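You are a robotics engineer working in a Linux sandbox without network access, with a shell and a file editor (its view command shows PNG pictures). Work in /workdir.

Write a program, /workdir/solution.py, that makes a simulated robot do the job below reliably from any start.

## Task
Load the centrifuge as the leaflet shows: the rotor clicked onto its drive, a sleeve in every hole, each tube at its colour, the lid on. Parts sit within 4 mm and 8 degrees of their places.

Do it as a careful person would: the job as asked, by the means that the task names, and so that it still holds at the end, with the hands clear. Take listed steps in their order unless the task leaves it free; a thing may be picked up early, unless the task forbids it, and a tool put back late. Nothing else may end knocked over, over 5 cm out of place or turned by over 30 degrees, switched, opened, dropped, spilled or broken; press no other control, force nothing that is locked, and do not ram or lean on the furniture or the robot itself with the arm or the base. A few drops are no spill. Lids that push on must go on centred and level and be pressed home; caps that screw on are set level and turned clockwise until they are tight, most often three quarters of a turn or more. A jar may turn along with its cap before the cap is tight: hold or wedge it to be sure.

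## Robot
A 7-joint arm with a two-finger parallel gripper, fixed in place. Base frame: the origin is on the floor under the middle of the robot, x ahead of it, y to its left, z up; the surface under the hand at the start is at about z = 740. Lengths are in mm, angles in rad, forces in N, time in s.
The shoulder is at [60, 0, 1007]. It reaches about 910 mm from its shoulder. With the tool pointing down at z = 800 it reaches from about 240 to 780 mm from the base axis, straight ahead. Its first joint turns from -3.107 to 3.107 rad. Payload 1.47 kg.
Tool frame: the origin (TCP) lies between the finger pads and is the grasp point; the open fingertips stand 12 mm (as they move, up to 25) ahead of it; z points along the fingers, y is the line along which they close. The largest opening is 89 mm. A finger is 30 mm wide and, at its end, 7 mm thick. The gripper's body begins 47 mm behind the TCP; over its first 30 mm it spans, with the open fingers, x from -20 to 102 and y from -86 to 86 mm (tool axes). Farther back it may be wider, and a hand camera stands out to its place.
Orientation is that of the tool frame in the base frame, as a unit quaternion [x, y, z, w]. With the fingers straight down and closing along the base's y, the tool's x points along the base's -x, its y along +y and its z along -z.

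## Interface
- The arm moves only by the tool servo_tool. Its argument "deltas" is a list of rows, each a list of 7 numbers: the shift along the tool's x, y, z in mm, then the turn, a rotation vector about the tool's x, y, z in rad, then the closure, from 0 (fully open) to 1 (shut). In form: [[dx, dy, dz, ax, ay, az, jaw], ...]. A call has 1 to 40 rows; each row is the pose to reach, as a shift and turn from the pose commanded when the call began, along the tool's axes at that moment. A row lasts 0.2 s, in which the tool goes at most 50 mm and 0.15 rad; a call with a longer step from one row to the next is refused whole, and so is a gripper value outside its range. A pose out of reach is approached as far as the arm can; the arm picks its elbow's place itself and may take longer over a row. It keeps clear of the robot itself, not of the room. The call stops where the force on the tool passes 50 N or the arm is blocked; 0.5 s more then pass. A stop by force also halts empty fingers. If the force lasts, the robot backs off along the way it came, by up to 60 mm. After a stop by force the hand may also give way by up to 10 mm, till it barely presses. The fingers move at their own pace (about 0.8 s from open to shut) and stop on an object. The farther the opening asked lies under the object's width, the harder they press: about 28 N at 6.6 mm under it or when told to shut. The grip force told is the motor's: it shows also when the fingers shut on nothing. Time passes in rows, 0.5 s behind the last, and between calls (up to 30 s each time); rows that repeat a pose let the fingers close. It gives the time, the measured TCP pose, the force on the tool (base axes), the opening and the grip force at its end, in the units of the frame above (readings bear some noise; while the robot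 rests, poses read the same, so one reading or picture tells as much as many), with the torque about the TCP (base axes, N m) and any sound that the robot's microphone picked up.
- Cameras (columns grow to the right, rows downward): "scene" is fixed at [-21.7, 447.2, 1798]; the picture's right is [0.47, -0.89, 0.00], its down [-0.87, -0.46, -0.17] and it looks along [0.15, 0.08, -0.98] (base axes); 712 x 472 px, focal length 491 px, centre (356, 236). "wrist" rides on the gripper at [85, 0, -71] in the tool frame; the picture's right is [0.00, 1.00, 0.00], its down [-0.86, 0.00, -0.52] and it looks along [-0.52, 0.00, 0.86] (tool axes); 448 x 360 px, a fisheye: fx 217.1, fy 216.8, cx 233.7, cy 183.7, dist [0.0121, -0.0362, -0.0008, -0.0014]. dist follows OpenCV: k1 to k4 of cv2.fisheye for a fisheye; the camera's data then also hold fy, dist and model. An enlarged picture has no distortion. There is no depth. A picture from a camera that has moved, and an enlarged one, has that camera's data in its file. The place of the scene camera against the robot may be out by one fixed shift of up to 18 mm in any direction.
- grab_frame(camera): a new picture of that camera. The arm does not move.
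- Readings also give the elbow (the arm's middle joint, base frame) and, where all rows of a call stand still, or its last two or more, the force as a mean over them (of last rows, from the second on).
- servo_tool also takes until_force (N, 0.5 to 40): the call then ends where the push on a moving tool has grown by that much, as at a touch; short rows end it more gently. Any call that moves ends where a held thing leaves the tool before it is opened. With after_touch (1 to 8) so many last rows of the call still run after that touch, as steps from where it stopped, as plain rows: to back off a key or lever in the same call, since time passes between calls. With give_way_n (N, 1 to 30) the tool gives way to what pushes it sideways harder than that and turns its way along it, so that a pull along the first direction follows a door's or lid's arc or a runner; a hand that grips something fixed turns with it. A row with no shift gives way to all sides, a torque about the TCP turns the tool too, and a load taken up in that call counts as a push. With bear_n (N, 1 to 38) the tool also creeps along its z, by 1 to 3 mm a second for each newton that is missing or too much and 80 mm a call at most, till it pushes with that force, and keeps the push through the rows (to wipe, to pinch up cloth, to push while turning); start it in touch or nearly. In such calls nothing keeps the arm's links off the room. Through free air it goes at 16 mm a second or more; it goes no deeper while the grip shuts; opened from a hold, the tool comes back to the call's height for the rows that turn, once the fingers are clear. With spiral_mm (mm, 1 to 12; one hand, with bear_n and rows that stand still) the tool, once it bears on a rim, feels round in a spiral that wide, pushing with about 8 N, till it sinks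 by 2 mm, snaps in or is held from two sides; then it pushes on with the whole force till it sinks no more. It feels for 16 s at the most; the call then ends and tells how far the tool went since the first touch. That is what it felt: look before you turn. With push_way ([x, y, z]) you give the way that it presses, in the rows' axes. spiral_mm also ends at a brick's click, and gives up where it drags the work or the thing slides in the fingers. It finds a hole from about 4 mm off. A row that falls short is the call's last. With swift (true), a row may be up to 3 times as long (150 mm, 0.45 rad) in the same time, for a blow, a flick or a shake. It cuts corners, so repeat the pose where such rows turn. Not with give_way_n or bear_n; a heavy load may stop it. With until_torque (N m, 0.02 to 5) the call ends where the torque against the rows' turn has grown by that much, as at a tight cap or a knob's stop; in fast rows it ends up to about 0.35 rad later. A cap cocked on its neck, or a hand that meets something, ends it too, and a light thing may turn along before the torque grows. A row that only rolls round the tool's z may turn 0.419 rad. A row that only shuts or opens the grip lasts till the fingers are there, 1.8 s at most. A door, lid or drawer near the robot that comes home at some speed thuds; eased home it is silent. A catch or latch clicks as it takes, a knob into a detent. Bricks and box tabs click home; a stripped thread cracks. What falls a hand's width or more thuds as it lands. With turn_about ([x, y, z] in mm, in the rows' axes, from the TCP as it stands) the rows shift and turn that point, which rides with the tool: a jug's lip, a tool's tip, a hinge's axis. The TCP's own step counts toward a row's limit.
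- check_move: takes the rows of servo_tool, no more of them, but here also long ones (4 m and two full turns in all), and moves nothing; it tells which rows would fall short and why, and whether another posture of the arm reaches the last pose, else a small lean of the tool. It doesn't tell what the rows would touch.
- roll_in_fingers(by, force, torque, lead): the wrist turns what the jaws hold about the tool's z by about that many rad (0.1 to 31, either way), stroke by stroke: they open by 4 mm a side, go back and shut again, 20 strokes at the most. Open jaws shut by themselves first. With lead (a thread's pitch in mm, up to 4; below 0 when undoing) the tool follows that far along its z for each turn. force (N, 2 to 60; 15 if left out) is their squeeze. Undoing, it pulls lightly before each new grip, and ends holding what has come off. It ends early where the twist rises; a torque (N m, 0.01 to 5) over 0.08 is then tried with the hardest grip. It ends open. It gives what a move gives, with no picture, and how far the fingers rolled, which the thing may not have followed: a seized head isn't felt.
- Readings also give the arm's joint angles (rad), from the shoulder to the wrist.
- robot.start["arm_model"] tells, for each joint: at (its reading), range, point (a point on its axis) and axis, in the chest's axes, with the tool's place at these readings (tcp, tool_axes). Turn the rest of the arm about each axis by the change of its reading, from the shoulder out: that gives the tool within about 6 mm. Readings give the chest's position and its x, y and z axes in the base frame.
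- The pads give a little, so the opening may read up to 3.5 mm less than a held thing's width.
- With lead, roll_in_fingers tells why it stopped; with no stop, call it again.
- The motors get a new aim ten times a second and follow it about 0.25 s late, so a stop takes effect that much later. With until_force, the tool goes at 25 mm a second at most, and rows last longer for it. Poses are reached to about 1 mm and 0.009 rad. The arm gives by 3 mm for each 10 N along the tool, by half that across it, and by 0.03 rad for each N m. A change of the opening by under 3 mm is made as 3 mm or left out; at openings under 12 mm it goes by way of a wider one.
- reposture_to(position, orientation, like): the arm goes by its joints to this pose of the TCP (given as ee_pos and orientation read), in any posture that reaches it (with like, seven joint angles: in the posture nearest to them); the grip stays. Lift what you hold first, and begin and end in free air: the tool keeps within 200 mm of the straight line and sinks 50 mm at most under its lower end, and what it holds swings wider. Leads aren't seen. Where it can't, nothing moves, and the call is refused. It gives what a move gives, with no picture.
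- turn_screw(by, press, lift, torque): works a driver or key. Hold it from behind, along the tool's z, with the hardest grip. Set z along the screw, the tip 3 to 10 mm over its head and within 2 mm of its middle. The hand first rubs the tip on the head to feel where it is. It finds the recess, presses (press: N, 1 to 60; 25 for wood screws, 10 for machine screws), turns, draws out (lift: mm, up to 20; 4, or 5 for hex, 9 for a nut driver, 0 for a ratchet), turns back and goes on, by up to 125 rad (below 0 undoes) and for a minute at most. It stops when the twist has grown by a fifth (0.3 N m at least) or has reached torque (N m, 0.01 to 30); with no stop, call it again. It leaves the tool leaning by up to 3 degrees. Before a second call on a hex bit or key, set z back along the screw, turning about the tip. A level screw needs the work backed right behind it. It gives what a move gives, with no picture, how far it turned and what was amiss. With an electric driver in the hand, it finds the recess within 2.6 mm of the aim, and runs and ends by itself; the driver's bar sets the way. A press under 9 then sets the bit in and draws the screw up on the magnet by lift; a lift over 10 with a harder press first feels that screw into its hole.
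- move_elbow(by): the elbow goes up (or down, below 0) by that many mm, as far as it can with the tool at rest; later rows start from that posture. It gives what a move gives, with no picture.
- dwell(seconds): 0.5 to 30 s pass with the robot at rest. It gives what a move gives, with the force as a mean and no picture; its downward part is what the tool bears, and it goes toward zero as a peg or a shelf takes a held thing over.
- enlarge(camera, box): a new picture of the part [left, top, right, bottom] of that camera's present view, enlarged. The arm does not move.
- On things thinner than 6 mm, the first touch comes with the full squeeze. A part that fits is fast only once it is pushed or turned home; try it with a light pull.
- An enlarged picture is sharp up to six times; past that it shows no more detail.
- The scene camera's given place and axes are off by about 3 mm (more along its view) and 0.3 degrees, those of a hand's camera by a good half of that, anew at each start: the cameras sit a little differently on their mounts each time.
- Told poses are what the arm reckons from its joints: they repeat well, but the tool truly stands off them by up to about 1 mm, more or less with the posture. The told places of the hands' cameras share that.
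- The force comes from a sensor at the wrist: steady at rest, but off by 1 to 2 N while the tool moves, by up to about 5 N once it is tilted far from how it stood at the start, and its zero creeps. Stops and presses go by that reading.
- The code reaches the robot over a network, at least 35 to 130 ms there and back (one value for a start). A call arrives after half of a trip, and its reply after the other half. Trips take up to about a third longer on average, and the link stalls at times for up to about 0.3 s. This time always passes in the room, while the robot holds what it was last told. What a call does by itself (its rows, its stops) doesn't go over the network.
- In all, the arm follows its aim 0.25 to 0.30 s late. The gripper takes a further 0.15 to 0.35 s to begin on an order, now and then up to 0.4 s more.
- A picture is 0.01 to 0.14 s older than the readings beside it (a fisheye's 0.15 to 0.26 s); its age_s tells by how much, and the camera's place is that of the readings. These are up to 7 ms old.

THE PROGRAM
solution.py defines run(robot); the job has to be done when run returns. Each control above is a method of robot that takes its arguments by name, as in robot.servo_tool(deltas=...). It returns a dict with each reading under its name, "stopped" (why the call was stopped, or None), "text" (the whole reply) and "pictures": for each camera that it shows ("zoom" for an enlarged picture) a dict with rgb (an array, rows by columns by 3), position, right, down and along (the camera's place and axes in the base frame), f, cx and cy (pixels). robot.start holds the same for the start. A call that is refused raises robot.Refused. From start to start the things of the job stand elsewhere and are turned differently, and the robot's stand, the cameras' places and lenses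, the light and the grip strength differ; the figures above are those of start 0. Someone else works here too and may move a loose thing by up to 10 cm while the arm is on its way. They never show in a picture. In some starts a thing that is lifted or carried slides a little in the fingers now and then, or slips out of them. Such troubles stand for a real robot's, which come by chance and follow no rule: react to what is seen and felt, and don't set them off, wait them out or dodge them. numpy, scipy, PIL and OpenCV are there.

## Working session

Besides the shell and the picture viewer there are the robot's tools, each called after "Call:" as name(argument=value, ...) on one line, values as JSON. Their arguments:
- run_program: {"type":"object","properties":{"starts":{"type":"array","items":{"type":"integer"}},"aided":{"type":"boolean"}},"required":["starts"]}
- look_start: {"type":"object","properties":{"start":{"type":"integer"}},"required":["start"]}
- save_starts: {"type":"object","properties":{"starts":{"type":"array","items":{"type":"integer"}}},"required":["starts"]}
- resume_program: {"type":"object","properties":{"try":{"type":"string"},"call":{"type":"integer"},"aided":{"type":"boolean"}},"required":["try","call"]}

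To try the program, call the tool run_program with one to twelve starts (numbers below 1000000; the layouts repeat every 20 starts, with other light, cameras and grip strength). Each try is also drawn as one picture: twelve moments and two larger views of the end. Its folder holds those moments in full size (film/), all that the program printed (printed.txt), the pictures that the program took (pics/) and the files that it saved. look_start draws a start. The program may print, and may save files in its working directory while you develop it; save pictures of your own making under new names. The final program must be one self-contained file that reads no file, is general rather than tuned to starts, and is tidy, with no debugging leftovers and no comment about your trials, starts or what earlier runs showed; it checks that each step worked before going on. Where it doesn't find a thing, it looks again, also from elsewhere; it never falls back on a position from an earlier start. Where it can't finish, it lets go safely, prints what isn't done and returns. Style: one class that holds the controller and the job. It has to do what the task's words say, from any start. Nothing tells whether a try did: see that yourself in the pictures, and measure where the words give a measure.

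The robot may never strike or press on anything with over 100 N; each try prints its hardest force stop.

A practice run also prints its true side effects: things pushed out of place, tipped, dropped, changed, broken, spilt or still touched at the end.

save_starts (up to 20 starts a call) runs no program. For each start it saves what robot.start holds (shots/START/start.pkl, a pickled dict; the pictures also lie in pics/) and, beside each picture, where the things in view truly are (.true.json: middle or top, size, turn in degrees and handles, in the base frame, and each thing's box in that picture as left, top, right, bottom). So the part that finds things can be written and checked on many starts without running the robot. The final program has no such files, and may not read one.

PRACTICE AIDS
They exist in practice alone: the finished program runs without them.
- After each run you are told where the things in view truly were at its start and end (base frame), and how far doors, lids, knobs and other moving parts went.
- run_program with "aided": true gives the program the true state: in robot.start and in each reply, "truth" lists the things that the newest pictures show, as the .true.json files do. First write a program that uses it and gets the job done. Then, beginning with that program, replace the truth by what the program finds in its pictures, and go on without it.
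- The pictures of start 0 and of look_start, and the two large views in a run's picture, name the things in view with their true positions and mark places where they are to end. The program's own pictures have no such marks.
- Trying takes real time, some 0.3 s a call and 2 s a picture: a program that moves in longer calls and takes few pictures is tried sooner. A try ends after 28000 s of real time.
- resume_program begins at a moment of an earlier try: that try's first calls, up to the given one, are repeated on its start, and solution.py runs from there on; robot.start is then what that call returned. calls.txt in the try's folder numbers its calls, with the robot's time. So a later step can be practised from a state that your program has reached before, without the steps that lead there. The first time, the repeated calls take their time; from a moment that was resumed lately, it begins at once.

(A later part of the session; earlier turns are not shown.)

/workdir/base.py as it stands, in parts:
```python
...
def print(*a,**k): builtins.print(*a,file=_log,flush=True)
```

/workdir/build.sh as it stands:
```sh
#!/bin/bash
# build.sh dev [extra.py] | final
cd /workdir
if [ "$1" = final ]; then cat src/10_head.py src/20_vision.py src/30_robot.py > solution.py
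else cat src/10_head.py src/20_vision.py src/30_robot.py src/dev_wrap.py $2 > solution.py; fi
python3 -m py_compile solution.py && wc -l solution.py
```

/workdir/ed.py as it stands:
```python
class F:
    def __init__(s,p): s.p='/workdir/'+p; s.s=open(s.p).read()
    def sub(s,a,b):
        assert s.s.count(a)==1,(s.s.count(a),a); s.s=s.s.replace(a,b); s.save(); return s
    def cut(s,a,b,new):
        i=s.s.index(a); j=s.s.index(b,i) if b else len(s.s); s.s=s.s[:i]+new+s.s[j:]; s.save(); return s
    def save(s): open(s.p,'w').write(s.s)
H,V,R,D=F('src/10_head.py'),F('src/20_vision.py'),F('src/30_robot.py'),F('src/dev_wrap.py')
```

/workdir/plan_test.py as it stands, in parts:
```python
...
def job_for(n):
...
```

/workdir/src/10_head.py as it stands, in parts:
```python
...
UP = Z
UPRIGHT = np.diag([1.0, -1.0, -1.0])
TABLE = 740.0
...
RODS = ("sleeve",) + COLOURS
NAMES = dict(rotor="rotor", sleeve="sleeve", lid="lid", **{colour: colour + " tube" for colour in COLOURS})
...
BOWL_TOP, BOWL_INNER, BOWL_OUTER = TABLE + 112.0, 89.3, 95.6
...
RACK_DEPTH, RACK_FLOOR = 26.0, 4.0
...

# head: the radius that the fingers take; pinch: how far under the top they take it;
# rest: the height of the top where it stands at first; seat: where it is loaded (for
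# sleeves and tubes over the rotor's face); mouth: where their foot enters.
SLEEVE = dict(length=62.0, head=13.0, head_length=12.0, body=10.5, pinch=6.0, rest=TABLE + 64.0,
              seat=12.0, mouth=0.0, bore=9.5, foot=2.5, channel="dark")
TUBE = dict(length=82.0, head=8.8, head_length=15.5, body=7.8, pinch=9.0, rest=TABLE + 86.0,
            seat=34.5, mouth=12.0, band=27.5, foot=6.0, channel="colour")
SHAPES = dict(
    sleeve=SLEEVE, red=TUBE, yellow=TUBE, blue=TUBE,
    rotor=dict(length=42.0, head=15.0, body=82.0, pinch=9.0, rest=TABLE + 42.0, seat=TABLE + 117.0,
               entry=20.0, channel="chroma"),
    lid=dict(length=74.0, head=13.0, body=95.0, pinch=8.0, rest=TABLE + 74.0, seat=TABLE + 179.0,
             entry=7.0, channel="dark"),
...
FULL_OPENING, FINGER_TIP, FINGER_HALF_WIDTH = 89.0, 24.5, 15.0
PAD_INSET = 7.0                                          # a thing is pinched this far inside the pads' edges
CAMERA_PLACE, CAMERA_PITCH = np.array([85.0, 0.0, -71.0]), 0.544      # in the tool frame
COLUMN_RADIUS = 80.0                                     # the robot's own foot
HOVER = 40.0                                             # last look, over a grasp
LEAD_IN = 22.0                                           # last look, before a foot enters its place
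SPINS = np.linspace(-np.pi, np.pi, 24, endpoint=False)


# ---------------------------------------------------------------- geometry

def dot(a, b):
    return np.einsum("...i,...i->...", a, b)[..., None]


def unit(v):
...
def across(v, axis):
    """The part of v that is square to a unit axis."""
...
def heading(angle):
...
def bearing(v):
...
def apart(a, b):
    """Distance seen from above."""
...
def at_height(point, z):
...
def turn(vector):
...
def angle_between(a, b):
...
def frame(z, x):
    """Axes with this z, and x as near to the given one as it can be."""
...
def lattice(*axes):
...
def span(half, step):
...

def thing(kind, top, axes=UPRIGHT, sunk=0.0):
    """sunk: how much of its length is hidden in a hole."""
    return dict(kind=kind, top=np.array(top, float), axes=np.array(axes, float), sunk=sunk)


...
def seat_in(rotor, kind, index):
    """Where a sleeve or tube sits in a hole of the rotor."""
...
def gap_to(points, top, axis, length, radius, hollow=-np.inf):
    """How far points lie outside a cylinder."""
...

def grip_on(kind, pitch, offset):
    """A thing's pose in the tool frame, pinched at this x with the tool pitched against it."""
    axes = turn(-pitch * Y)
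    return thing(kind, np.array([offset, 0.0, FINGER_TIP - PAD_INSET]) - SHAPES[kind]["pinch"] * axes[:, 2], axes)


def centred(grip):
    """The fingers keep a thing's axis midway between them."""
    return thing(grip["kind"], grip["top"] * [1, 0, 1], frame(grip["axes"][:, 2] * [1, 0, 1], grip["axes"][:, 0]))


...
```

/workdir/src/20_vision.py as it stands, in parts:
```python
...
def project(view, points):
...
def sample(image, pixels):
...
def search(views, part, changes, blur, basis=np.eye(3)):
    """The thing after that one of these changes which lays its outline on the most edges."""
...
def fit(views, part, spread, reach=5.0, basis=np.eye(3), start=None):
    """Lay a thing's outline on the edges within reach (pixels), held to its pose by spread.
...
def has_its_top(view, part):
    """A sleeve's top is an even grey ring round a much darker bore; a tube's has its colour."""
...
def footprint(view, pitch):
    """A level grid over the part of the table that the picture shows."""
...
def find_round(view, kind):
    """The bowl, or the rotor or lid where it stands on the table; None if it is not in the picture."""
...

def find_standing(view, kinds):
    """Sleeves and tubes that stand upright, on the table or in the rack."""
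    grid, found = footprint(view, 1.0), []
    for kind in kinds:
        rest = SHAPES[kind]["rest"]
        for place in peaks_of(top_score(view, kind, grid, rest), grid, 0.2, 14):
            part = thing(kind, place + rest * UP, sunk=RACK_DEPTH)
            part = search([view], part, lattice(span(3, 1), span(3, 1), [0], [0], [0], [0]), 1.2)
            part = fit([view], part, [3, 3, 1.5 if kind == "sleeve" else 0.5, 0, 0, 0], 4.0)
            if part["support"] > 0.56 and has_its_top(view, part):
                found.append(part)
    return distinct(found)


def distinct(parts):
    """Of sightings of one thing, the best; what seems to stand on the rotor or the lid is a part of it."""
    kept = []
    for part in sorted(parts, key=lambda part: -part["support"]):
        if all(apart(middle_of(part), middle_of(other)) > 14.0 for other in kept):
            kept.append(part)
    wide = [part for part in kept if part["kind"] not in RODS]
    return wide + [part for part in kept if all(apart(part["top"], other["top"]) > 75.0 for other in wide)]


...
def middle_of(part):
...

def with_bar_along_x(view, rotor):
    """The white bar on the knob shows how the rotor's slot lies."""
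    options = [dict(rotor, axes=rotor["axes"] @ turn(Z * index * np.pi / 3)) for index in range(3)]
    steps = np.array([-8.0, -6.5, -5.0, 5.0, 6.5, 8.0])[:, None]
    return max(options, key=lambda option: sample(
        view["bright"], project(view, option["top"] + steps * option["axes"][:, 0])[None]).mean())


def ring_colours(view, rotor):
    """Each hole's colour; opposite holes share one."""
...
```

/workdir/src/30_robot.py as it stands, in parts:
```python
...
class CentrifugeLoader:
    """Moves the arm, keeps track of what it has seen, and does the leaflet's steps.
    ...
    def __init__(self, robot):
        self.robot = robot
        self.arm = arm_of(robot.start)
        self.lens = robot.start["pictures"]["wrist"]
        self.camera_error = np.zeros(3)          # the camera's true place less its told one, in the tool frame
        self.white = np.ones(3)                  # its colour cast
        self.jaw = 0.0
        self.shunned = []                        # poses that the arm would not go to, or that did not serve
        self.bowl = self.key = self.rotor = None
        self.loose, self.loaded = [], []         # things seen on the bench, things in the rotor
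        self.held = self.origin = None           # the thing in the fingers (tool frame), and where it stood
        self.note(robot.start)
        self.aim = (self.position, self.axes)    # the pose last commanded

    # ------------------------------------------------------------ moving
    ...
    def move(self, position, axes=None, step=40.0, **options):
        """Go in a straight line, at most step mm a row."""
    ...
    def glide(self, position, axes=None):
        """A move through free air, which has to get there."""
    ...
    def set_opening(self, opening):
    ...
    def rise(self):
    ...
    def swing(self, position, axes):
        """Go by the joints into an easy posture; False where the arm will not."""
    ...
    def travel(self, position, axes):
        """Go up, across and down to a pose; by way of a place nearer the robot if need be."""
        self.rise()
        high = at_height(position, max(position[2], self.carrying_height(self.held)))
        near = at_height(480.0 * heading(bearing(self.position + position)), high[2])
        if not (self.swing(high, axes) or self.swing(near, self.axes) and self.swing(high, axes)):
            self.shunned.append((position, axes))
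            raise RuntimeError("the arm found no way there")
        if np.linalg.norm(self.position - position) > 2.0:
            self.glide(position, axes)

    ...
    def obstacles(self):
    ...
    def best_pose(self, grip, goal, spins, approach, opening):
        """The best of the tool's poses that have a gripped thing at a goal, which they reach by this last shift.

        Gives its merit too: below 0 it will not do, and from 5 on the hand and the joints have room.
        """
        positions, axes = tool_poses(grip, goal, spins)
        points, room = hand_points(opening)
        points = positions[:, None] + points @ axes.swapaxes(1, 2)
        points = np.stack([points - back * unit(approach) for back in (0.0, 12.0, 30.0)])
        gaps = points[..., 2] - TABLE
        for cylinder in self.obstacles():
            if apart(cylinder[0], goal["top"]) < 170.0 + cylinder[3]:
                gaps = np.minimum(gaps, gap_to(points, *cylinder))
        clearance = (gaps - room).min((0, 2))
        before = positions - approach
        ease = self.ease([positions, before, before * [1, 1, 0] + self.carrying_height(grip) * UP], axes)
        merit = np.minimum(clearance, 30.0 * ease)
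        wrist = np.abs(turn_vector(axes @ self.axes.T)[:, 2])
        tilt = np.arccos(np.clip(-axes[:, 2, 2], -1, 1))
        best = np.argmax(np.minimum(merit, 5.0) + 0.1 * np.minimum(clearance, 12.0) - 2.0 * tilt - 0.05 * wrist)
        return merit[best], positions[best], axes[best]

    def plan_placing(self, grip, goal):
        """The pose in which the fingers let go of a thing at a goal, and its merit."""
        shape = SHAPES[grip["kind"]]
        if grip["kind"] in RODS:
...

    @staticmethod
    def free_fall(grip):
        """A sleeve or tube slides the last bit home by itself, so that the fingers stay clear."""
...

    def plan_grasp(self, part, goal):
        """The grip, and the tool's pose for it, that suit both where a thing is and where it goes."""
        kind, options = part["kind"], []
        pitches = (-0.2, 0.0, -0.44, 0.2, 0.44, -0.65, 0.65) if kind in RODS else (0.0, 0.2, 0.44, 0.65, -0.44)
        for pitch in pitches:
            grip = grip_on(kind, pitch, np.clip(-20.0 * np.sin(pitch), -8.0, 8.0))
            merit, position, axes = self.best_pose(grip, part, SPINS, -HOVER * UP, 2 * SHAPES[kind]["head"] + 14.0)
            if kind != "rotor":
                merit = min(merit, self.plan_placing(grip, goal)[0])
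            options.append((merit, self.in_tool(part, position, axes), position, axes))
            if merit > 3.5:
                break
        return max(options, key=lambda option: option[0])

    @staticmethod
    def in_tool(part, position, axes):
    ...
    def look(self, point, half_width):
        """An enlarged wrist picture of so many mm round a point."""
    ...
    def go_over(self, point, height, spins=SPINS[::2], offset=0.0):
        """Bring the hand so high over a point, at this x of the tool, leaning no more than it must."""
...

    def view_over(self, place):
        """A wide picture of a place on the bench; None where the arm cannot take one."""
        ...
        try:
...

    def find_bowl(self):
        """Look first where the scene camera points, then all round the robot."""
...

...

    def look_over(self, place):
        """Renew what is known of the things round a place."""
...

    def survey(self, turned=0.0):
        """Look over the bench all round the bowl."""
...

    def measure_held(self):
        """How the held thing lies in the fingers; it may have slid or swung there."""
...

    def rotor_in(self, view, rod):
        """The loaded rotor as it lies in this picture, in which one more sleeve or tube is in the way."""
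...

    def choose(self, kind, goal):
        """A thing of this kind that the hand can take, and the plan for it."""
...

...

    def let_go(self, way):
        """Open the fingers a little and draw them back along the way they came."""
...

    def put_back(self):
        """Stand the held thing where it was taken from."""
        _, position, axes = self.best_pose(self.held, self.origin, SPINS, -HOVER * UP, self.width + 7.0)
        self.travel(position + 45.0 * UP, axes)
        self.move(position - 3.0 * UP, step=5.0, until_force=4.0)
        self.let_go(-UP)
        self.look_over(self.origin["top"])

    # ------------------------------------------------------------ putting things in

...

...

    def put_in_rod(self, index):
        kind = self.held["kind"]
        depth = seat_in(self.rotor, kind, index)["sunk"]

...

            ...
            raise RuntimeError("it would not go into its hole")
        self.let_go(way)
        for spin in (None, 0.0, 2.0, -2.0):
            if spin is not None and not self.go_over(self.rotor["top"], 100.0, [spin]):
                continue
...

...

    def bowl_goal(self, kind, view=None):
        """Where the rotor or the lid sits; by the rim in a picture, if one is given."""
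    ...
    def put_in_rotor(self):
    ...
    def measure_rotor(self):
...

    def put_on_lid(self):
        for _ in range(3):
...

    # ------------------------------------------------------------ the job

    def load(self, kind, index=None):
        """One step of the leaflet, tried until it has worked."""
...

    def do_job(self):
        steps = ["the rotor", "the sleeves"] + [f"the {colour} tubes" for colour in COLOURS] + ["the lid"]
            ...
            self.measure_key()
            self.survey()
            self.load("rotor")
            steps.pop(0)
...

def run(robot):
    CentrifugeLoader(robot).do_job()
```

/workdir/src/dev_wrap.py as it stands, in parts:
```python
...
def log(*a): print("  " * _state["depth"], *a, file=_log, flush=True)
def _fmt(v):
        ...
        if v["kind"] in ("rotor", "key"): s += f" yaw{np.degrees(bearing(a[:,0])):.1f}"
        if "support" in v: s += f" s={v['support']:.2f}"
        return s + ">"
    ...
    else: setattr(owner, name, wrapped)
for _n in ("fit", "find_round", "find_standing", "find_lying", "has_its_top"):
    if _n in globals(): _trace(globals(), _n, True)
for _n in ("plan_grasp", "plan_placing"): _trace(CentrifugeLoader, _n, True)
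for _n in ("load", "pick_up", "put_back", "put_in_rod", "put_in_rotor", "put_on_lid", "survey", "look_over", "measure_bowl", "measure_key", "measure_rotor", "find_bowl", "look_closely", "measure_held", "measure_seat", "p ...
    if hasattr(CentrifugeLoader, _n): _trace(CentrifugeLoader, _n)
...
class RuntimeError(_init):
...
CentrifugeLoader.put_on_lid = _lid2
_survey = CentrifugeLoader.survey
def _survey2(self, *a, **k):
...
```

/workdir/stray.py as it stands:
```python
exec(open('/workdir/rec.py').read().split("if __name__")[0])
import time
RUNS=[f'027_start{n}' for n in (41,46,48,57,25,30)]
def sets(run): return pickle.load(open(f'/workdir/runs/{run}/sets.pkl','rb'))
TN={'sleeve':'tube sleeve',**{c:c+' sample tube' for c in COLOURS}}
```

```bash
cd /workdir && cat tmp/e4.out; cat > tmp/e7.py <<'E'
exec(open('/workdir/stray.py').read())
res=pickle.load(open('tmp/res.pkl','rb'))
tilt=lambda p:np.degrees(np.arccos(np.clip(-p['axes'][2,2],-1,1)))
def seated(t): return 20<t['tilt']<29 and 825<t['centre'][2]<835 and 'sleeve' in t['name']
def axis_gap(a,b):
    pa,pb=(p['top']+np.linspace(4,SHAPES[p['kind']]['length']-4,12)[:,None]*p['axes'][:,2] for p in (a,b))
    return np.linalg.norm(pa[:,None]-pb,axis=-1).min()
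def accept(p):
    if p['how']=='L': return p['support']>0.6 and p['covered']>0.6
    return p['support']>0.6 and p['covered']>=2
stat={}; false=[]; miss=[]; good=[]
for run,i,kind,place,tr,found,dt in res:
    kept=[]
    for p in sorted(filter(accept,found),key=lambda p:-p['support']):
        if all(axis_gap(p,q)>12 for q in kept): kept.append(p)
    match=lambda p,t: np.linalg.norm(middle_of(p)-t['centre'])<3.5 and abs(tilt(p)-t['tilt'])<11
    for t in tr:
        c=np.array(t['centre'])
        if apart(c,place)>130 or c[2]<700 or seated(t): continue
        cls='upright' if t['tilt']<5 else 'leaning' if t['tilt']<35 else 'lying'
        ok=[p for p in kept if match(p,t)]; stat.setdefault(cls,[]).append(bool(ok)); good+=ok
        if not ok: miss.append((cls,run[9:],i,kind,t['tilt'],c,[(p['how'],round(p['support'],2),round(float(p['covered']),2)) for p in found if match(p,t)][:3]))
    for p in kept:
        if not any(match(p,t) or seated(t) and np.linalg.norm(middle_of(p)-t['centre'])<15 for t in tr): false.append((run[9:],i,kind,p['how'],middle_of(p).round(),'tilt%.0f s%.2f c%.2f l%.2f d%.0f r%.0f'%(tilt(p),p['support'],p['covered'],p['line'],min(np.linalg.norm(middle_of(p)-t['centre']) for t in tr),apart(middle_of(p),place))))
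print({k:(sum(v),len(v)) for k,v in stat.items()})
L=[p for p in good if p['how']=='L']; print('L covered',np.percentile([p['covered'] for p in L],[0,5,25,50]),'line',np.percentile([p['line'] for p in L],[0,5,25,50]))
for m in miss[:40]: print(*m)
print(len(false))
for f in false[:40]: print(*f)
E
python3 tmp/e7.py
```

```text
2.991194741002842

real	8m53.634s
user	16m25.287s
sys	1m12.886s
{'upright': (189, 195), 'leaning': (7, 9), 'lying': (76, 89)}
L covered [0.62 0.67 0.77 0.82] line [0.43 0.5  0.61 0.69]
lying 41 5 sleeve 87 [255. 408. 752.] []
leaning 48 2 yellow 30 [254. 596. 827.] []
lying 48 5 sleeve 48 [403. 423. 767.] []
lying 48 8 red 89 [278. 654. 749.] []
leaning 48 8 yellow 30 [254. 596. 827.] []
lying 48 13 sleeve 48 [403. 423. 767.] []
upright 57 7 sleeve 0 [ 327. -281.  771.] []
lying 57 7 yellow 89 [ 499. -360.  749.] []
upright 25 1 yellow 0 [460. 492. 785.] []
upright 25 1 yellow 0 [557. 454. 785.] []
upright 25 4 red 0 [528. 468. 811.] []
upright 25 4 yellow 0 [557. 454. 785.] []
lying 30 3 sleeve 87 [569. 341. 782.] [('L', np.float64(0.52), 0.92)]
lying 30 3 sleeve 134 [543. 312. 801.] []
lying 30 4 sleeve 87 [569. 341. 782.] []
lying 30 4 sleeve 134 [542. 312. 801.] [('L', np.float64(0.54), 0.98)]
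lying 30 5 sleeve 85 [345. 416. 859.] []
lying 30 6 sleeve 90 [527. 304. 780.] [('L', np.float64(0.72), 0.56)]
lying 30 8 sleeve 85 [345. 416. 859.] []
upright 30 8 yellow 0 [421. 358. 781.] [('T', np.float64(0.52), 3.0)]
lying 30 14 sleeve 87 [567. 342. 782.] []
8
48 8 yellow L [250. 596. 827.] tilt27 s0.60 c0.70 l0.32 d4 r57
57 4 red T [ 257. -414.  812.] tilt19 s0.62 c3.00 l14.00 d10 r153
57 6 sleeve L [ 193. -291.  773.] tilt5 s0.76 c0.66 l0.59 d4 r215
25 1 yellow T [557. 452. 788.] tilt0 s0.64 c3.00 l0.00 d4 r32
25 1 yellow L [463. 492. 835.] tilt161 s0.63 c0.76 l0.24 d50 r70
25 3 yellow L [457. 359. 781.] tilt102 s0.61 c0.80 l0.36 d4 r137
25 4 yellow T [557. 449. 800.] tilt7 s0.68 c2.00 l14.00 d16 r45
30 14 sleeve L [567. 341. 785.] tilt74 s0.65 c0.66 l0.57 d3 r89
```

```bash
cd /workdir && cat > tmp/e8.py <<'E'
import sys; sys.path.insert(0,'/workdir')
from ed import *
# ---- head
H.sub('''# head: the radius that the fingers take; pinch: how far under the top they take it;
# rest: the height of the top where it stands at first; seat: where it is loaded (for
# sleeves and tubes over the rotor's face); mouth: where their foot enters.
SLEEVE = dict(length=62.0,''','''# count: how many there are; head: the radius that the fingers take; pinch: how far under the top they
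# take it; rest: the height of the top where it stands at first; seat: that height when it is loaded
# (for sleeves and tubes over the rotor's face); mouth: where their foot enters.
SLEEVE = dict(count=6, length=62.0,''')
H.sub('TUBE = dict(length','TUBE = dict(count=2, length')
H.sub('rotor=dict(length','rotor=dict(count=1, length')
H.sub('lid=dict(length','lid=dict(count=1, length')
H.sub('''PAD_INSET = 7.0                                          # a thing is pinched this far inside the pads' edges
''','')
H.sub('''SPINS = np.linspace(-np.pi, np.pi, 24, endpoint=False)
''','''SPINS = np.linspace(-np.pi, np.pi, 24, endpoint=False)
SEARCH_HALF = 152.0                                      # half the width that one search covers

# A grip: the tool's pitch against the thing, then where on the pads it is pinched: x, and how far from the tips.
ROD_GRIPS, KNOB_GRIPS = ([(pitch, np.clip(-20.0 * np.sin(pitch), -8.0, 8.0), 7.0) for pitch in pitches] for pitches in
                         ((-0.2, 0.0, -0.44, 0.2, 0.44, -0.65, 0.65), (0.0, 0.2, 0.44, 0.65, -0.44)))
CORNER_GRIPS = [(pitch, 10.0 * np.sign(pitch), 5.0) for pitch in (-0.8, -0.6, -1.0, -1.2, -1.4, 0.8, 1.0, 1.2, 1.4)]
''')
H.sub('''def thing(kind, top, axes=UPRIGHT, sunk=0.0):
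    """sunk: how much of its length is hidden in a hole."""
    return dict(kind=kind, top=np.array(top, float), axes=np.array(axes, float), sunk=sunk)
''','''def thing(kind, top, axes=UPRIGHT, sunk=0.0, fallen=False):
    """sunk: how much of its length is hidden in a hole; fallen: it does not stand as such things do."""
    return dict(kind=kind, top=np.array(top, float), axes=np.array(axes, float), sunk=sunk, fallen=fallen)


def spine(part, count=20):
    """Points on a thing's axis, from its top to its foot."""
    return part["top"] + np.outer(np.linspace(0, SHAPES[part["kind"]]["length"], count), part["axes"][:, 2])


def middle_of(part):
    return spine(part, 3)[1]


def overlap(part, other):
    return np.linalg.norm(spine(part)[:, None] - spine(other), axis=-1).min() < 12.0


def underside(part):
    """The height of what a thing rests on."""
    return spine(part)[:, 2].min() - SHAPES[part["kind"]]["body"] * np.hypot(*part["axes"][:2, 2])
''')
H.cut('def grip_on(','def centred','''def grip_on(kind, pitch, offset, inset):
    """A thing's pose in the tool frame in this grip."""
    axes = turn(-pitch * Y)
    return thing(kind, np.array([offset, 0.0, FINGER_TIP - inset]) - SHAPES[kind]["pinch"] * axes[:, 2], axes)


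''')
# ---- vision
V.cut('def find_standing(view, kinds):','def with_bar_along_x','''def find_by_top(views, kind, grid, proud=0.0):
    """Sleeves or tubes that stand upright as they should; or that stand or lean so much higher, on the rack."""
    z, found = SHAPES[kind]["rest"] + proud, []
    changes, spread = lattice(span(3, 1), span(3, 1), [0], [0], [0], [0]), [3, 3, 1.5 if kind == "sleeve" else 0.5, 0, 0, 0]
    if proud:
        changes = lattice(span(2, 2), span(2, 2), span(6, 3), span(0.5, 0.125), span(0.5, 0.125), [0])
        spread = [3, 3, 3, 0.12, 0.12, 0]
    for place in peaks_of(sum(top_score(view, kind, grid, z) for view in views) / len(views), grid, 0.2, 14):
        part = thing(kind, place + z * UP, sunk=max(RACK_DEPTH - proud, 0.0), fallen=proud > 0)
        part = fit(views, search(views, part, changes, 1.2), spread, 4.0)
        if part["support"] > 0.56 and np.mean([has_its_top(view, part) for view in views]) > 0.5:
            found.append(part)
    return found


def silhouettes(view, kind, radius):
    """The view with only what has this kind's colour left in it, highlights filled in."""
    shape = view.get(kind)
    if kind == "sleeve":
        rgb = cv2.GaussianBlur(view["colour"], (0, 0), 0.8)
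        shape = (np.clip((0.72 - rgb.mean(2) / np.median(rgb)) / 0.3, 0, 1)
                 * np.clip((0.35 - np.ptp(rgb, axis=2) / (rgb.max(2) + 0.04)) / 0.2, 0, 1))
    size = 2 * int(0.3 * radius) + 1
    shape = cv2.morphologyEx(shape, cv2.MORPH_CLOSE, cv2.getStructuringElement(cv2.MORPH_ELLIPSE, (size, size)))
    ridge = cv2.GaussianBlur(shape, (0, 0), 0.5 * radius) - cv2.GaussianBlur(shape, (0, 0), 1.5 * radius)
    return dict(view, shape=shape * view["free"], ridge=(np.tanh(ridge / 0.15) - 0.35) * view["free"],
                dark=shape / 4, colour=shape / 4)


def lines_in(views, place, length, pitch=4.0):
    """Lines of this length near a place that lie in the silhouettes in all views: their middles and ways."""
    ticks = [span(SEARCH_HALF, pitch), span(SEARCH_HALF, pitch), np.arange(0, SEARCH_HALF, pitch)]
    grid = lattice(*ticks).reshape(*map(len, ticks), 3) + at_height(place, TABLE)
    inside = np.mean([sample(view["ridge"], project(view, grid)) for view in views], 0)
    inside[:, :, 0] = -5.0
    merit, ways = np.zeros_like(inside), np.zeros_like(grid)
    for tilt, count in zip(np.linspace(0.5, np.pi / 2, 5), (12, 17, 21, 23, 31)):
        for way in heading(np.linspace(0, 2 * np.pi, count, endpoint=False)) * np.sin(tilt) - UP * np.cos(tilt):
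            steps = np.round(np.outer(span(0.42, 0.14), way) * length / pitch).astype(int)
            along = np.mean([np.roll(inside, step, (0, 1, 2)) for step in steps], 0) * float(np.sin(tilt) + 0.5)
            ways[along > merit], merit = way, np.maximum(merit, along)
    return peaks_of(merit, np.stack([grid, ways], -2), 0.1, 10)


def find_by_side(views, kind, place):
    """Sleeves or tubes that lie near a place, on whatever they fell on."""
    shape, found = SHAPES[kind], []
    plain = [silhouettes(view, kind, shape["body"] * view["f"] / np.linalg.norm(place - view["position"]))
             for view in views]
    changes = lattice(span(8, 4), span(3, 3), span(9, 3), span(0.1, 0.1), span(0.24, 0.12), [0])
    for middle, way in lines_in(plain, place, shape["length"]):
        for axis in (way, -way):
            part = thing(kind, middle - axis * shape["length"] / 2, frame(axis, UP), fallen=True)
            part = fit(plain, search(plain, part, changes, 2.5, part["axes"]), [5, 5, 5, 0.2, 0.2, 0], 5.0, part["axes"])
            part = fit(views, part, [2, 2, 2, 0.05, 0.05, 0], 2.5, part["axes"])
            covered = np.mean([sample(view["shape"], project(view, spine(part)[None, 1:-1])) for view in plain])
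            if part["support"] > 0.6 and covered > 0.55 and abs(part["axes"][2, 2]) < 0.93:
                found.append(dict(part, axes=frame(part["axes"][:, 2], UP)))
    return found


def find_anyhow(views, kind, place):
    """All sleeves or tubes of one kind near a place, from pictures taken from several sides."""
    ticks = span(SEARCH_HALF, 1.0)
    grid = lattice(ticks, ticks, [0]).reshape(len(ticks), -1, 3) + at_height(place, 0.0)
    return find_by_side(views, kind, place) + [part for proud in (0.0, 14.0, 27.0)
                                               for part in find_by_top(views, kind, grid, proud)]


def find_standing(view, kinds):
    """The things of these kinds that stand in a picture; what seems to stand on the rotor or lid is a part of it."""
    wide = [part for part in (find_round(view, kind) for kind in kinds if kind not in RODS) if part is not None]
    grid = footprint(view, 1.0)
    rods = [part for kind in kinds if kind in RODS for part in find_by_top([view], kind, grid)]
    return wide + rods


def distinct(parts):
    """Of sightings of one thing, the best; what seems to stand on the rotor or the lid is a part of it."""
    kept = []
    for part in sorted(parts, key=lambda part: 0.1 * part["fallen"] - part["support"]):
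        if not any(overlap(part, other) for other in kept):
            kept.append(part)
    wide = [part for part in kept if part["kind"] not in RODS]
    return wide + [part for part in kept if part["kind"] in RODS and (
        part["fallen"] or all(apart(part["top"], other["top"]) > 75.0 for other in wide))]


def stands_of(part):
    """A sleeve stands on the table or in the rack; the other things have one height."""
    if part["fallen"]:
        return [part]
    if part["kind"] != "sleeve":
        return [dict(part, top=at_height(part["top"], SHAPES[part["kind"]]["rest"]))]
    return [thing("sleeve", at_height(part["top"], TABLE + floor + SLEEVE["length"]), sunk=sunk)
            for floor, sunk in ((0.0, 0.0), (RACK_FLOOR, RACK_DEPTH))]


''')
V.cut('def find_standing(view, kinds):','def distinct','''def find_standing(view, kinds):
    """The things of these kinds that stand in a picture."""
    grid = footprint(view, 1.0)
    rods = [part for kind in kinds if kind in RODS for part in find_by_top([view], kind, grid)]
    return rods + [part for part in (find_round(view, kind) for kind in kinds if kind not in RODS) if part is not None]


''')
# ---- robot
R.sub('''        self.held = self.origin = None           # the thing in the fingers (tool frame), and where it stood
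''','''        self.held = self.origin = None           # the thing in the fingers (tool frame), and where it stood
        self.clicked = False                     # the rotor has held on its drive under a pull
        self.expected = {kind: SHAPES[kind]["count"] for kind in NAMES}
''')
R.sub('''        near = at_height(480.0 * heading(bearing(self.position + position)), high[2])
        if not (self.swing(high, axes) or self.swing(near, self.axes) and self.swing(high, axes)):
''','''        nearer = [at_height(reach * heading(bearing(self.position + position)), high[2]) for reach in (560.0, 480.0)]
        if not (self.swing(high, axes) or any(self.swing(near, self.axes) and self.swing(high, axes) for near in nearer)):
''')
R.sub('''        points = np.stack([points - back * unit(approach) for back in (0.0, 12.0, 30.0)])
        gaps = points[..., 2] - TABLE
''','''        ways = unit(across(approach, axes[..., 1]))
        points = np.stack([points - back * ways[:, None] for back in (0.0, 12.0, 30.0)])
        gaps = points[..., 2] - underside(goal)
''')
R.sub('''        before = positions - approach
''','''        before = positions - np.linalg.norm(approach) * ways
''')
R.sub('''        """The best of the tool's poses that have a gripped thing at a goal, which they reach by this last shift.

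        Gives its merit too: below 0 it will not do, and from 5 on the hand and the joints have room.
''','''        """The best of the tool's poses that have a gripped thing at a goal.

        The last shift to it is the approach, turned to lie flat with the fingers' pads. Gives the
        merit too: below 0 it will not do, and from 5 on the hand and the joints have room.
''')
R.cut('    def plan_grasp(self, part, goal):','    @staticmethod\n    def in_tool','''    def plan_grasp(self, part, goal):
        """The tool's pose for a grip that suits both where a thing is and where it goes, and its merit."""
        kind, options = part["kind"], []
        for grip in (ROD_GRIPS + CORNER_GRIPS * part["fallen"] if kind in RODS else KNOB_GRIPS):
            grip = grip_on(kind, *grip)
            merit, position, axes = self.best_pose(grip, part, SPINS, -HOVER * UP, 2 * SHAPES[kind]["head"] + 14.0)
            if merit > 0 and kind != "rotor":
                merit = min(merit, self.plan_placing(grip, goal)[0])
            options.append((merit, position, axes))
            if merit > 3.5:
                break
        return max(options, key=lambda option: option[0])

''')
R.cut('    def view_over(self, place):','    def find_bowl','''    def view_over(self, place, side=None):
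        """A wide picture of a place on the bench, or a nearer one from a side; None where the arm cannot take it."""
        point = at_height(place, TABLE + 50.0)
        height, half_width, spins, offset = (310.0, 205.0, SPINS[::2], 20.0) if side is None else (245.0, 175.0, [side], -20.0)
        try:
            return self.look(point, half_width) if self.go_over(point, height, spins, offset) else None
        except RuntimeError:
            return None

''')
R.cut('    def look_over(self, place):','    def measure_held','''    def renew(self, place, kinds, found):
        """Put these sightings in the place of what was known of such things there."""
        found = [part for part in found if not any(overlap(part, other) for other in self.loaded)
                 and (part["fallen"] or apart(part["top"], self.bowl["top"]) > BOWL_OUTER)]
        self.loose = distinct(found + [part for part in self.loose
                                       if part["kind"] not in kinds or apart(middle_of(part), place) > 115.0])

    def look_over(self, place):
        """Look for all that stands round a place."""
        view, kinds = self.view_over(place), [kind for kind in NAMES if kind != "rotor" or self.rotor is None]
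        if view is not None:
            self.renew(place, kinds, find_standing(view, kinds))

    def search_at(self, place, kind):
        """Look over a place; for sleeves or tubes from three sides too, as they may have fallen."""
        self.look_over(place)
        self.side = (self.side + 0.8) % 2.1
        views = [self.view_over(place, self.side + side) for side in (-3.1, -1.0, 1.0) if kind in RODS]
        views = [view for view in views if view is not None]
        if len(views) > 1:
            self.renew(place, [kind], find_anyhow(views, kind, at_height(place, TABLE + 40.0)))

    def places(self, reach, count):
        """Places all round the bowl, but none far behind it, where the leaflet stands."""
        angles = np.linspace(0, 2 * np.pi, count, endpoint=False)
        outward = bearing(self.bowl["top"] - self.arm["pivots"][0])
        return list(self.bowl["top"] + reach * heading(outward + angles[reach * np.cos(angles) < 240.0]))

    def look_closely(self, part):
        """A thing as seen from just over it; None if it is not where it was."""
        kind, shape = part["kind"], SHAPES[part["kind"]]
        view = self.look(middle_of(part), 60.0 if kind in RODS else shape["body"] + 25.0)
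        spins, options = span(0.12, 0.04) if kind == "rotor" else [0], []
        spread = [3, 3, 1.0, 0.02, 0.02, 0.05] if part["fallen"] else [3, 3, 0.3, 0, 0, 0.05 * (kind == "rotor")]
        for guess in stands_of(part):
            options.append(fit([view], search([view], guess, lattice(span(7, 1), span(7, 1), [0], [0], [0], spins), 2.0), spread))
        part = max(options, key=lambda option: option["support"] - 0.1 * (option["sunk"] > 0))
        if part["support"] < 0.55 or kind in RODS and not part["fallen"] and not has_its_top(view, part):
            return None
        return with_bar_along_x(view, part) if kind == "rotor" else part

''')
R.sub('''        self.jaw = 0.0
        self.shunned''','''        self.jaw = 0.0
        self.side = 0.2                          # turns on, so that each search looks from other sides
        self.shunned''')
R.cut('    def choose(self, kind, goal):','    def let_go','''    def first_choice(self, kind, goal):
        """A known thing of this kind that the hand can take, and the tool's pose for it; else None.

        A fallen one comes first. If no grip takes it to its goal, one that takes it to where it stood will do.
        """
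        parts = sorted((part for part in self.loose if part["kind"] == kind),
                       key=lambda part: -part["fallen"] - part["support"])
        stood = [self.origin] if self.origin is not None and self.origin["kind"] == kind else []
        for part, target in [(part, target) for target in [goal] + stood for part in parts]:
            merit, position, axes = self.plan_grasp(part, target)
            if merit > 0 and (target is goal or part["fallen"]):
                return part, position, axes
        return None

    def choose(self, kind, goal):
        """The thing to take next. One that is missing is searched for first, from where the hand is."""
        places = [self.bowl["top"]] + self.places(230.0, 6) + self.places(420.0, 12)
        for place in [self.position] + sorted(places, key=lambda place: apart(place, self.position)) + [None]:
            known = sum(part["kind"] == kind for part in self.loose + self.loaded)
            if place is None:
                self.expected[kind] = known
            choice = self.first_choice(kind, goal) if known >= self.expected[kind] else None
            if choice is not None:
                return choice
            if place is not None:
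                self.search_at(place, kind)
        raise LookupError(f"no {NAMES[kind]} was found that the hand can take")

    def pick_up(self, kind, goal):
        part, position, axes = self.choose(kind, goal)
        diameter, way = 2 * SHAPES[kind]["head"], unit(across(-UP, axes[:, 1]))
        self.rise()
        self.set_opening(diameter + 14.0)
        self.travel(position - HOVER * way, axes)
        self.loose = [other for other in self.loose if other is not part]
        seen = self.look_closely(part)
        if seen is None:
            self.shunned.append((position, axes))
            raise RuntimeError("it is not where it was")
        position = position + seen["top"] - part["top"]
        if apart(seen["top"], part["top"]) > 1.5:
            self.glide(position - 0.7 * HOVER * way)
        self.move(position, step=12.0, until_force=5.0)
        if (position - self.position) @ way > 3.0:
            self.shunned.append((position, axes))
            self.glide(position - HOVER * way)
            self.set_opening(FULL_OPENING)
            raise RuntimeError("the fingers touched something on the way down")
        self.set_opening(0.0)
        if abs(self.width - diameter + 0.5) > 3.0:
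            self.set_opening(diameter + 14.0)
            raise RuntimeError("the fingers did not get it")
        self.held = centred(self.in_tool(seen, self.position, self.axes))
        if not seen["fallen"] or self.origin["kind"] != kind:
            self.origin = seen
        out = -seen["axes"][:, 2] if seen["axes"][2, 2] < -0.8 else UP
        self.move(self.aim[0] + max(35.0, seen["sunk"] + 9.0) * out, step=12.0)
        self.rise()

''')
R.cut('    def put_back(self):','    # ------------------------------------------------------------ putting things in','''    def put_back(self):
        """Set the held thing down where it stood."""
        self.measure_held()
        _, position, axes = self.best_pose(self.held, self.origin, SPINS, -HOVER * UP, self.width + 7.0)
        self.travel(position + 45.0 * UP, axes)
        self.move(position - 3.0 * UP, step=5.0, until_force=6.0, give_way_n=2.0)
        self.let_go(-UP)

''')
R.cut('''        self.let_go(way)
        for spin in (None, 0.0, 2.0, -2.0):''','    def bowl_goal','''        self.let_go(way)

''')
R.sub('''    def put_in_rod(self, index):
        kind = self.held["kind"]
''','''    def put_in_rod(self, kind, index):
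''')
R.cut('''        self.let_go(way)
        self.measure_rotor()''','    def put_on_lid','''        self.clicked = True
        self.let_go(way)

''')
R.cut('    # ------------------------------------------------------------ the job','    def do_job','''    def goal(self, kind, index):
        return seat_in(self.rotor, kind, index) if kind in RODS else self.bowl_goal(kind)

    def measure_seat(self, kind, index):
        """A thing as it lies at or over its place, and how far off it is; None if it is not seen there."""
        goal = self.goal(kind, index)
        if kind in RODS:
            view = self.look(goal["top"], 80.0)
            goal = seat_in(self.rotor_in(view, goal), kind, index)
            changes, spread = lattice(span(1, 1), span(1, 1), np.arange(-30, 4), [0], [0], [0]), [0.5, 0.5, 2, 0.01, 0.01, 0]
        else:
            view = self.look(goal["top"], SHAPES[kind]["body"] + 10.0)
            spins, tilt = (span(0.52, 0.04), 0.0) if kind == "rotor" else ([0], 0.05)
            changes, spread = lattice(span(6, 3), span(6, 3), np.arange(-18, 4, 3), [0], [0], spins), [2, 2, 3, tilt, tilt, 0.05]
        seen = fit([view], search([view], goal, changes, 2.0, goal["axes"]), spread, 5.0, goal["axes"])
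        if seen["support"] < (0.45 if kind in RODS else 0.6) or kind in RODS and not has_its_top(view, seen):
            return None
        return dict(seen, off=np.linalg.norm(seen["top"] - goal["top"]), colours=kind == "rotor" and ring_colours(view, seen))

    def confirm(self, kind, index):
        """See that a thing sits in its place. One that lies there otherwise is noted, to be taken again."""
        goal, seen = self.goal(kind, index), None
        for spin in [None] * (kind in RODS) + [0.0, 1.5, -1.5]:
            if spin is None or self.go_over(at_height(self.bowl["top"], goal["top"][2]), 110.0, [spin], 30.0):
                seen = self.measure_seat(kind, index) or seen
            if seen is not None and seen["off"] < 3.8 and self.clicked:
                if kind == "rotor":
                    self.rotor = dict(goal, axes=seen["axes"], colours=seen["colours"])
                else:
                    self.loaded.append(goal)
                return True
        if seen is not None:
            self.loose.append(dict(seen, fallen=True))
        return False

    # ------------------------------------------------------------ the job

    def load(self, kind, index=None):
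        """One step of the leaflet, tried until it has worked. What fails twice in one grip is taken anew."""
        tries = 0
        for _ in range(12):
            trouble = "it is not seen in its place"
            try:
                if self.held is not None and tries >= 2:
                    self.put_back()
                if self.held is None:
                    tries = 0
                    self.pick_up(kind, self.goal(kind, index))
                tries += 1
                if kind in RODS:
                    self.put_in_rod(kind, index)
                elif kind == "rotor":
                    self.put_in_rotor()
                else:
                    self.put_on_lid()
            except RuntimeError as error:
                trouble = error
            let_go_there = tries and self.held is None and apart(self.position, self.bowl["top"]) < BOWL_OUTER + 30.0
            if let_go_there and self.confirm(kind, index):
                return
        raise RuntimeError(f"the {NAMES[kind]}: {trouble}")

''')
R.sub('''            self.survey()
            self.load("rotor")''','''            for place in self.places(230.0, 6):
                self.look_over(place)
            self.load("rotor")''')
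D.sub('"find_lying", "has_its_top"','"find_anyhow", "has_its_top"')
D.sub('"measure_seat", "press_home", "recover", "set_down"','"measure_seat", "confirm", "search_at"')
D.cut('_survey = CentrifugeLoader.survey','def run(robot)','''_choose = CentrifugeLoader.choose
def _choose2(self, kind, goal):
    if kind == "rotor":
        log("LOOSE", len(self.loose), "camera_error", self.camera_error, "bowl", _fmt(self.bowl))
        for p in self.loose: log("   ", _fmt(p))
    return _choose(self, kind, goal)
CentrifugeLoader.choose = _choose2
''')
D.sub('''        if "support" in v''','''        if v.get("fallen"): s += " FALLEN"
        if "off" in v: s += f" off={v['off']:.1f}"
        if "support" in v''')
E
python3 tmp/e8.py && ./build.sh dev && cat plan_test.py && cat sumlog.sh
```

```text
1392 solution.py
import pickle,json,glob,sys,types
exec(''.join(open(f'/workdir/src/{f}').read() for f in ('10_head.py','20_vision.py','30_robot.py')))
np.set_printoptions(suppress=True,precision=1,linewidth=200)
def job_for(n):
    st=pickle.load(open(f'/workdir/shots/{n}/start.pkl','rb'))
    job=CentrifugeLoader(types.SimpleNamespace(start=st))
    T={}
    for f in glob.glob(f'/workdir/shots/{n}/**/*.true.json',recursive=True):
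        d=json.load(open(f)); d=d['things'] if isinstance(d,dict) else d
        for t in d: T[(t['name'],tuple(np.round(np.array(t['centre'])/5)))]=t
    T=list(T.values())
    for t in T:
        c=np.array([*t['centre'][:2],t.get('foot_top_z',[0,0])[1]]); nm=t['name']
        if nm=='bench centrifuge': job.bowl=thing('bowl',c); job.key=thing('key',c,turn(Z*np.radians(t['yaw']))@UPRIGHT)
        elif nm=='tube sleeve': job.loose.append(dict(thing('sleeve',c,sunk=26*(c[2]>804)),support=1))
        elif 'sample' in nm: job.loose.append(dict(thing(nm.split()[0],c,sunk=26),support=1))
        elif nm=='centrifuge lid': job.loose.append(dict(thing('lid',c),support=1))
        elif nm=='centrifuge rotor': job.loose.append(dict(thing('rotor',c,turn(Z*np.radians(t['yaw']))@UPRIGHT),support=1))
    job.survey=lambda *a:None
    return job,T
if __name__=='__main__':
  for n in range(20):
    job,T=job_for(n)
    if job.bowl is None: print(n,'no bowl'); continue
    job.loose=[p for p in job.loose if p['kind']!='rotor']
    job.rotor=dict(job.bowl_goal('rotor'),colours=['red','blue','yellow']*2); s=''
    for kind in RODS:
        for i,c in enumerate(job.rotor['colours']):
            if kind in ('sleeve',c):
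                goal=seat_in(job.rotor,kind,i)
                try: part,grip,pos,ax=job.choose(kind,goal)[:4]
                except LookupError: s+=' --'; job.loaded.append(goal); continue
                m=job.plan_grasp(part,goal)[0]
                job.loose=[p for p in job.loose if p is not part]; job.loaded.append(goal)
                s+=f' {m:.1f}/{np.degrees(np.arcsin(grip["axes"][0,2])):.0f}'
    print(n,s,flush=True)
#!/bin/bash
# sumlog.sh NNN : troubles of a run
cd /workdir; for d in runs/$1_*; do echo "== $d $(grep -m1 LOOSE $d/log.txt | cut -c1-50) $(grep END $d/log.txt) spirals $(grep -c bear_n $d/log.txt) refused $(grep -c REFUSED $d/log.txt)"; grep -nE "TROUBLE|Error|thud" $d/log.txt | sed 's/  */ /g' | cut -c1-170 | head -${2:-8}; done
```

```bash
cd /workdir && cat > plan_fallen.py <<'E'
exec(open('/workdir/plan_test.py').read().split("if __name__")[0])
from multiprocessing import Pool
def work(n):
    rng=np.random.default_rng(n); out=[]
    for trial in range(6):
        job,T=job_for(n)
        if job.bowl is None: return []
        job.loose=[p for p in job.loose if p['kind']!='rotor']
        job.rotor=dict(job.bowl_goal('rotor'),colours=['red','blue','yellow']*2)
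        steps=[(k,i) for k in RODS for i,c in enumerate(job.rotor['colours']) if k in ('sleeve',c)]
        at=rng.integers(12); ok=True
        for j,(kind,i) in enumerate(steps[:at+1]):
            ps=[p for p in job.loose if p['kind']==kind]
            if not ps: ok=False; break
            p=ps[rng.integers(len(ps))]; job.loose=[q for q in job.loose if q is not p]; job.origin=p
            if j<at: job.loaded.append(seat_in(job.rotor,kind,i))
        if not ok: continue
        rack=[np.array(t['centre']) for t in T if 'rack' in t['name']]
        for _ in range(100):
            c=at_height(job.origin['top']+rng.uniform(20,130)*heading(rng.uniform(0,6.3)),0); ax=heading(rng.uniform(0,6.3))
            on=rack and apart(c,rack[0])<75
            c[2]=TABLE+30*bool(on)+SHAPES[kind]['head']-0.5
            part=dict(thing(kind,c-ax*SHAPES[kind]['length']/2,frame(ax,UP),fallen=True),support=1)
            if all(gap_to(spine(part),*cy[:4]).min()>SHAPES[kind]['body'] for cy in job.obstacles()): break
        job.loose.append(part)
        m=job.plan_grasp(part,seat_in(job.rotor,kind,i)); m2=job.plan_grasp(part,job.origin)[0] if m[0]<=0 else None
        pick=max(job.best_pose(grip_on(kind,*g),part,SPINS,-HOVER*UP,2*SHAPES[kind]['head']+14)[0] for g in CORNER_GRIPS) if m[0]<=0 else None
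        g=job.in_tool(part,m[1],m[2])
        out.append((n,kind,bool(on),m[0],np.degrees(np.arcsin(g['axes'][0,2])),m2,pick,np.hypot(*c[:2]),np.degrees(angle_between(ax,unit(c*[1,1,0])))))
    return out
if __name__=='__main__':
    with Pool(2) as P: res=sum(P.map(work,range(20),1),[])
    print(len(res),'direct',sum(r[3]>0 for r in res),'via origin',sum(r[3]<=0 and r[5]>0 for r in res),'pick only',sum(r[3]<=0 and r[5]<=0 and r[6]>0 for r in res))
    import collections; print(collections.Counter(int(round(r[4])) for r in res if r[3]>0))
    for r in res:
        if r[3]<=0: print(r[:3],'direct %.1f pitch %.0f origin %.1f pick %.1f r %.0f ang %.0f'%r[3:])
E
export OMP_NUM_THREADS=1 OPENBLAS_NUM_THREADS=1; time python3 plan_fallen.py
```

```text
54 direct 24 via origin 0 pick only 4
Counter({80: 6, 46: 6, 34: 3, 69: 3, -80: 3, 57: 2, -69: 1})
(6, 'sleeve', False) direct -20.0 pitch 69 origin -20.0 pick -20.0 r 425 ang 107
(6, 'sleeve', False) direct -2.3 pitch -57 origin -2.3 pick -2.3 r 393 ang 113
(7, 'blue', False) direct -8.2 pitch 80 origin -8.2 pick -8.2 r 807 ang 101
(7, 'sleeve', False) direct -1.0 pitch -80 origin -1.0 pick -1.0 r 572 ang 167
(7, 'sleeve', True) direct -6.8 pitch 34 origin -6.8 pick -6.8 r 614 ang 19
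(8, 'yellow', False) direct -7.4 pitch -80 origin -7.4 pick -7.4 r 777 ang 96
(8, 'sleeve', False) direct -5.1 pitch 80 origin -5.1 pick -5.1 r 542 ang 176
(8, 'blue', False) direct -17.3 pitch 80 origin -17.3 pick -17.3 r 727 ang 27
(8, 'red', False) direct -7.9 pitch 57 origin -7.9 pick -7.9 r 831 ang 66
(9, 'sleeve', False) direct -1.0 pitch 80 origin -1.0 pick -1.0 r 299 ang 3
(9, 'sleeve', False) direct -7.3 pitch 80 origin -7.3 pick -7.3 r 548 ang 37
(9, 'sleeve', False) direct -6.8 pitch 46 origin -6.8 pick -6.8 r 457 ang 48
(10, 'yellow', False) direct -12.1 pitch -80 origin -12.1 pick -12.1 r 771 ang 143
(10, 'blue', False) direct -1.1 pitch 80 origin -1.1 pick -1.1 r 727 ang 55
(10, 'sleeve', False) direct -7.1 pitch 80 origin -7.1 pick -7.1 r 385 ang 166
(10, 'sleeve', False) direct -8.6 pitch 80 origin -8.6 pick -8.6 r 590 ang 158
(11, 'sleeve', False) direct -4.9 pitch 80 origin -4.9 pick -4.9 r 595 ang 39
(11, 'sleeve', False) direct -0.8 pitch 69 origin -0.8 pick 0.9 r 368 ang 162
(11, 'sleeve', False) direct -8.6 pitch -69 origin -8.6 pick -8.6 r 359 ang 119
(13, 'sleeve', False) direct -23.0 pitch 80 origin -23.0 pick -23.0 r 414 ang 57
(13, 'blue', False) direct -4.0 pitch 69 origin -4.0 pick -4.0 r 561 ang 52
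(13, 'red', False) direct -3.2 pitch -80 origin -3.2 pick -3.2 r 575 ang 21
(14, 'sleeve', False) direct -4.0 pitch 69 origin -4.0 pick 5.8 r 516 ang 99
(14, 'yellow', False) direct -3.3 pitch -80 origin -3.3 pick -3.3 r 569 ang 154
(14, 'sleeve', False) direct -0.9 pitch 69 origin -0.9 pick 5.8 r 579 ang 6
(16, 'red', False) direct -6.2 pitch 69 origin -6.2 pick -6.2 r 679 ang 79
(16, 'sleeve', False) direct -1.7 pitch 69 origin -1.7 pick 4.8 r 421 ang 27
(16, 'yellow', False) direct -0.8 pitch 34 origin -0.8 pick -0.8 r 647 ang 62
(16, 'red', False) direct -9.4 pitch 34 origin -9.4 pick -9.4 r 713 ang 99
(16, 'sleeve', False) direct -5.4 pitch -80 origin -5.4 pick -5.4 r 553 ang 44
real	0m23.231s
user	0m40.576s
sys	0m0.161s
```

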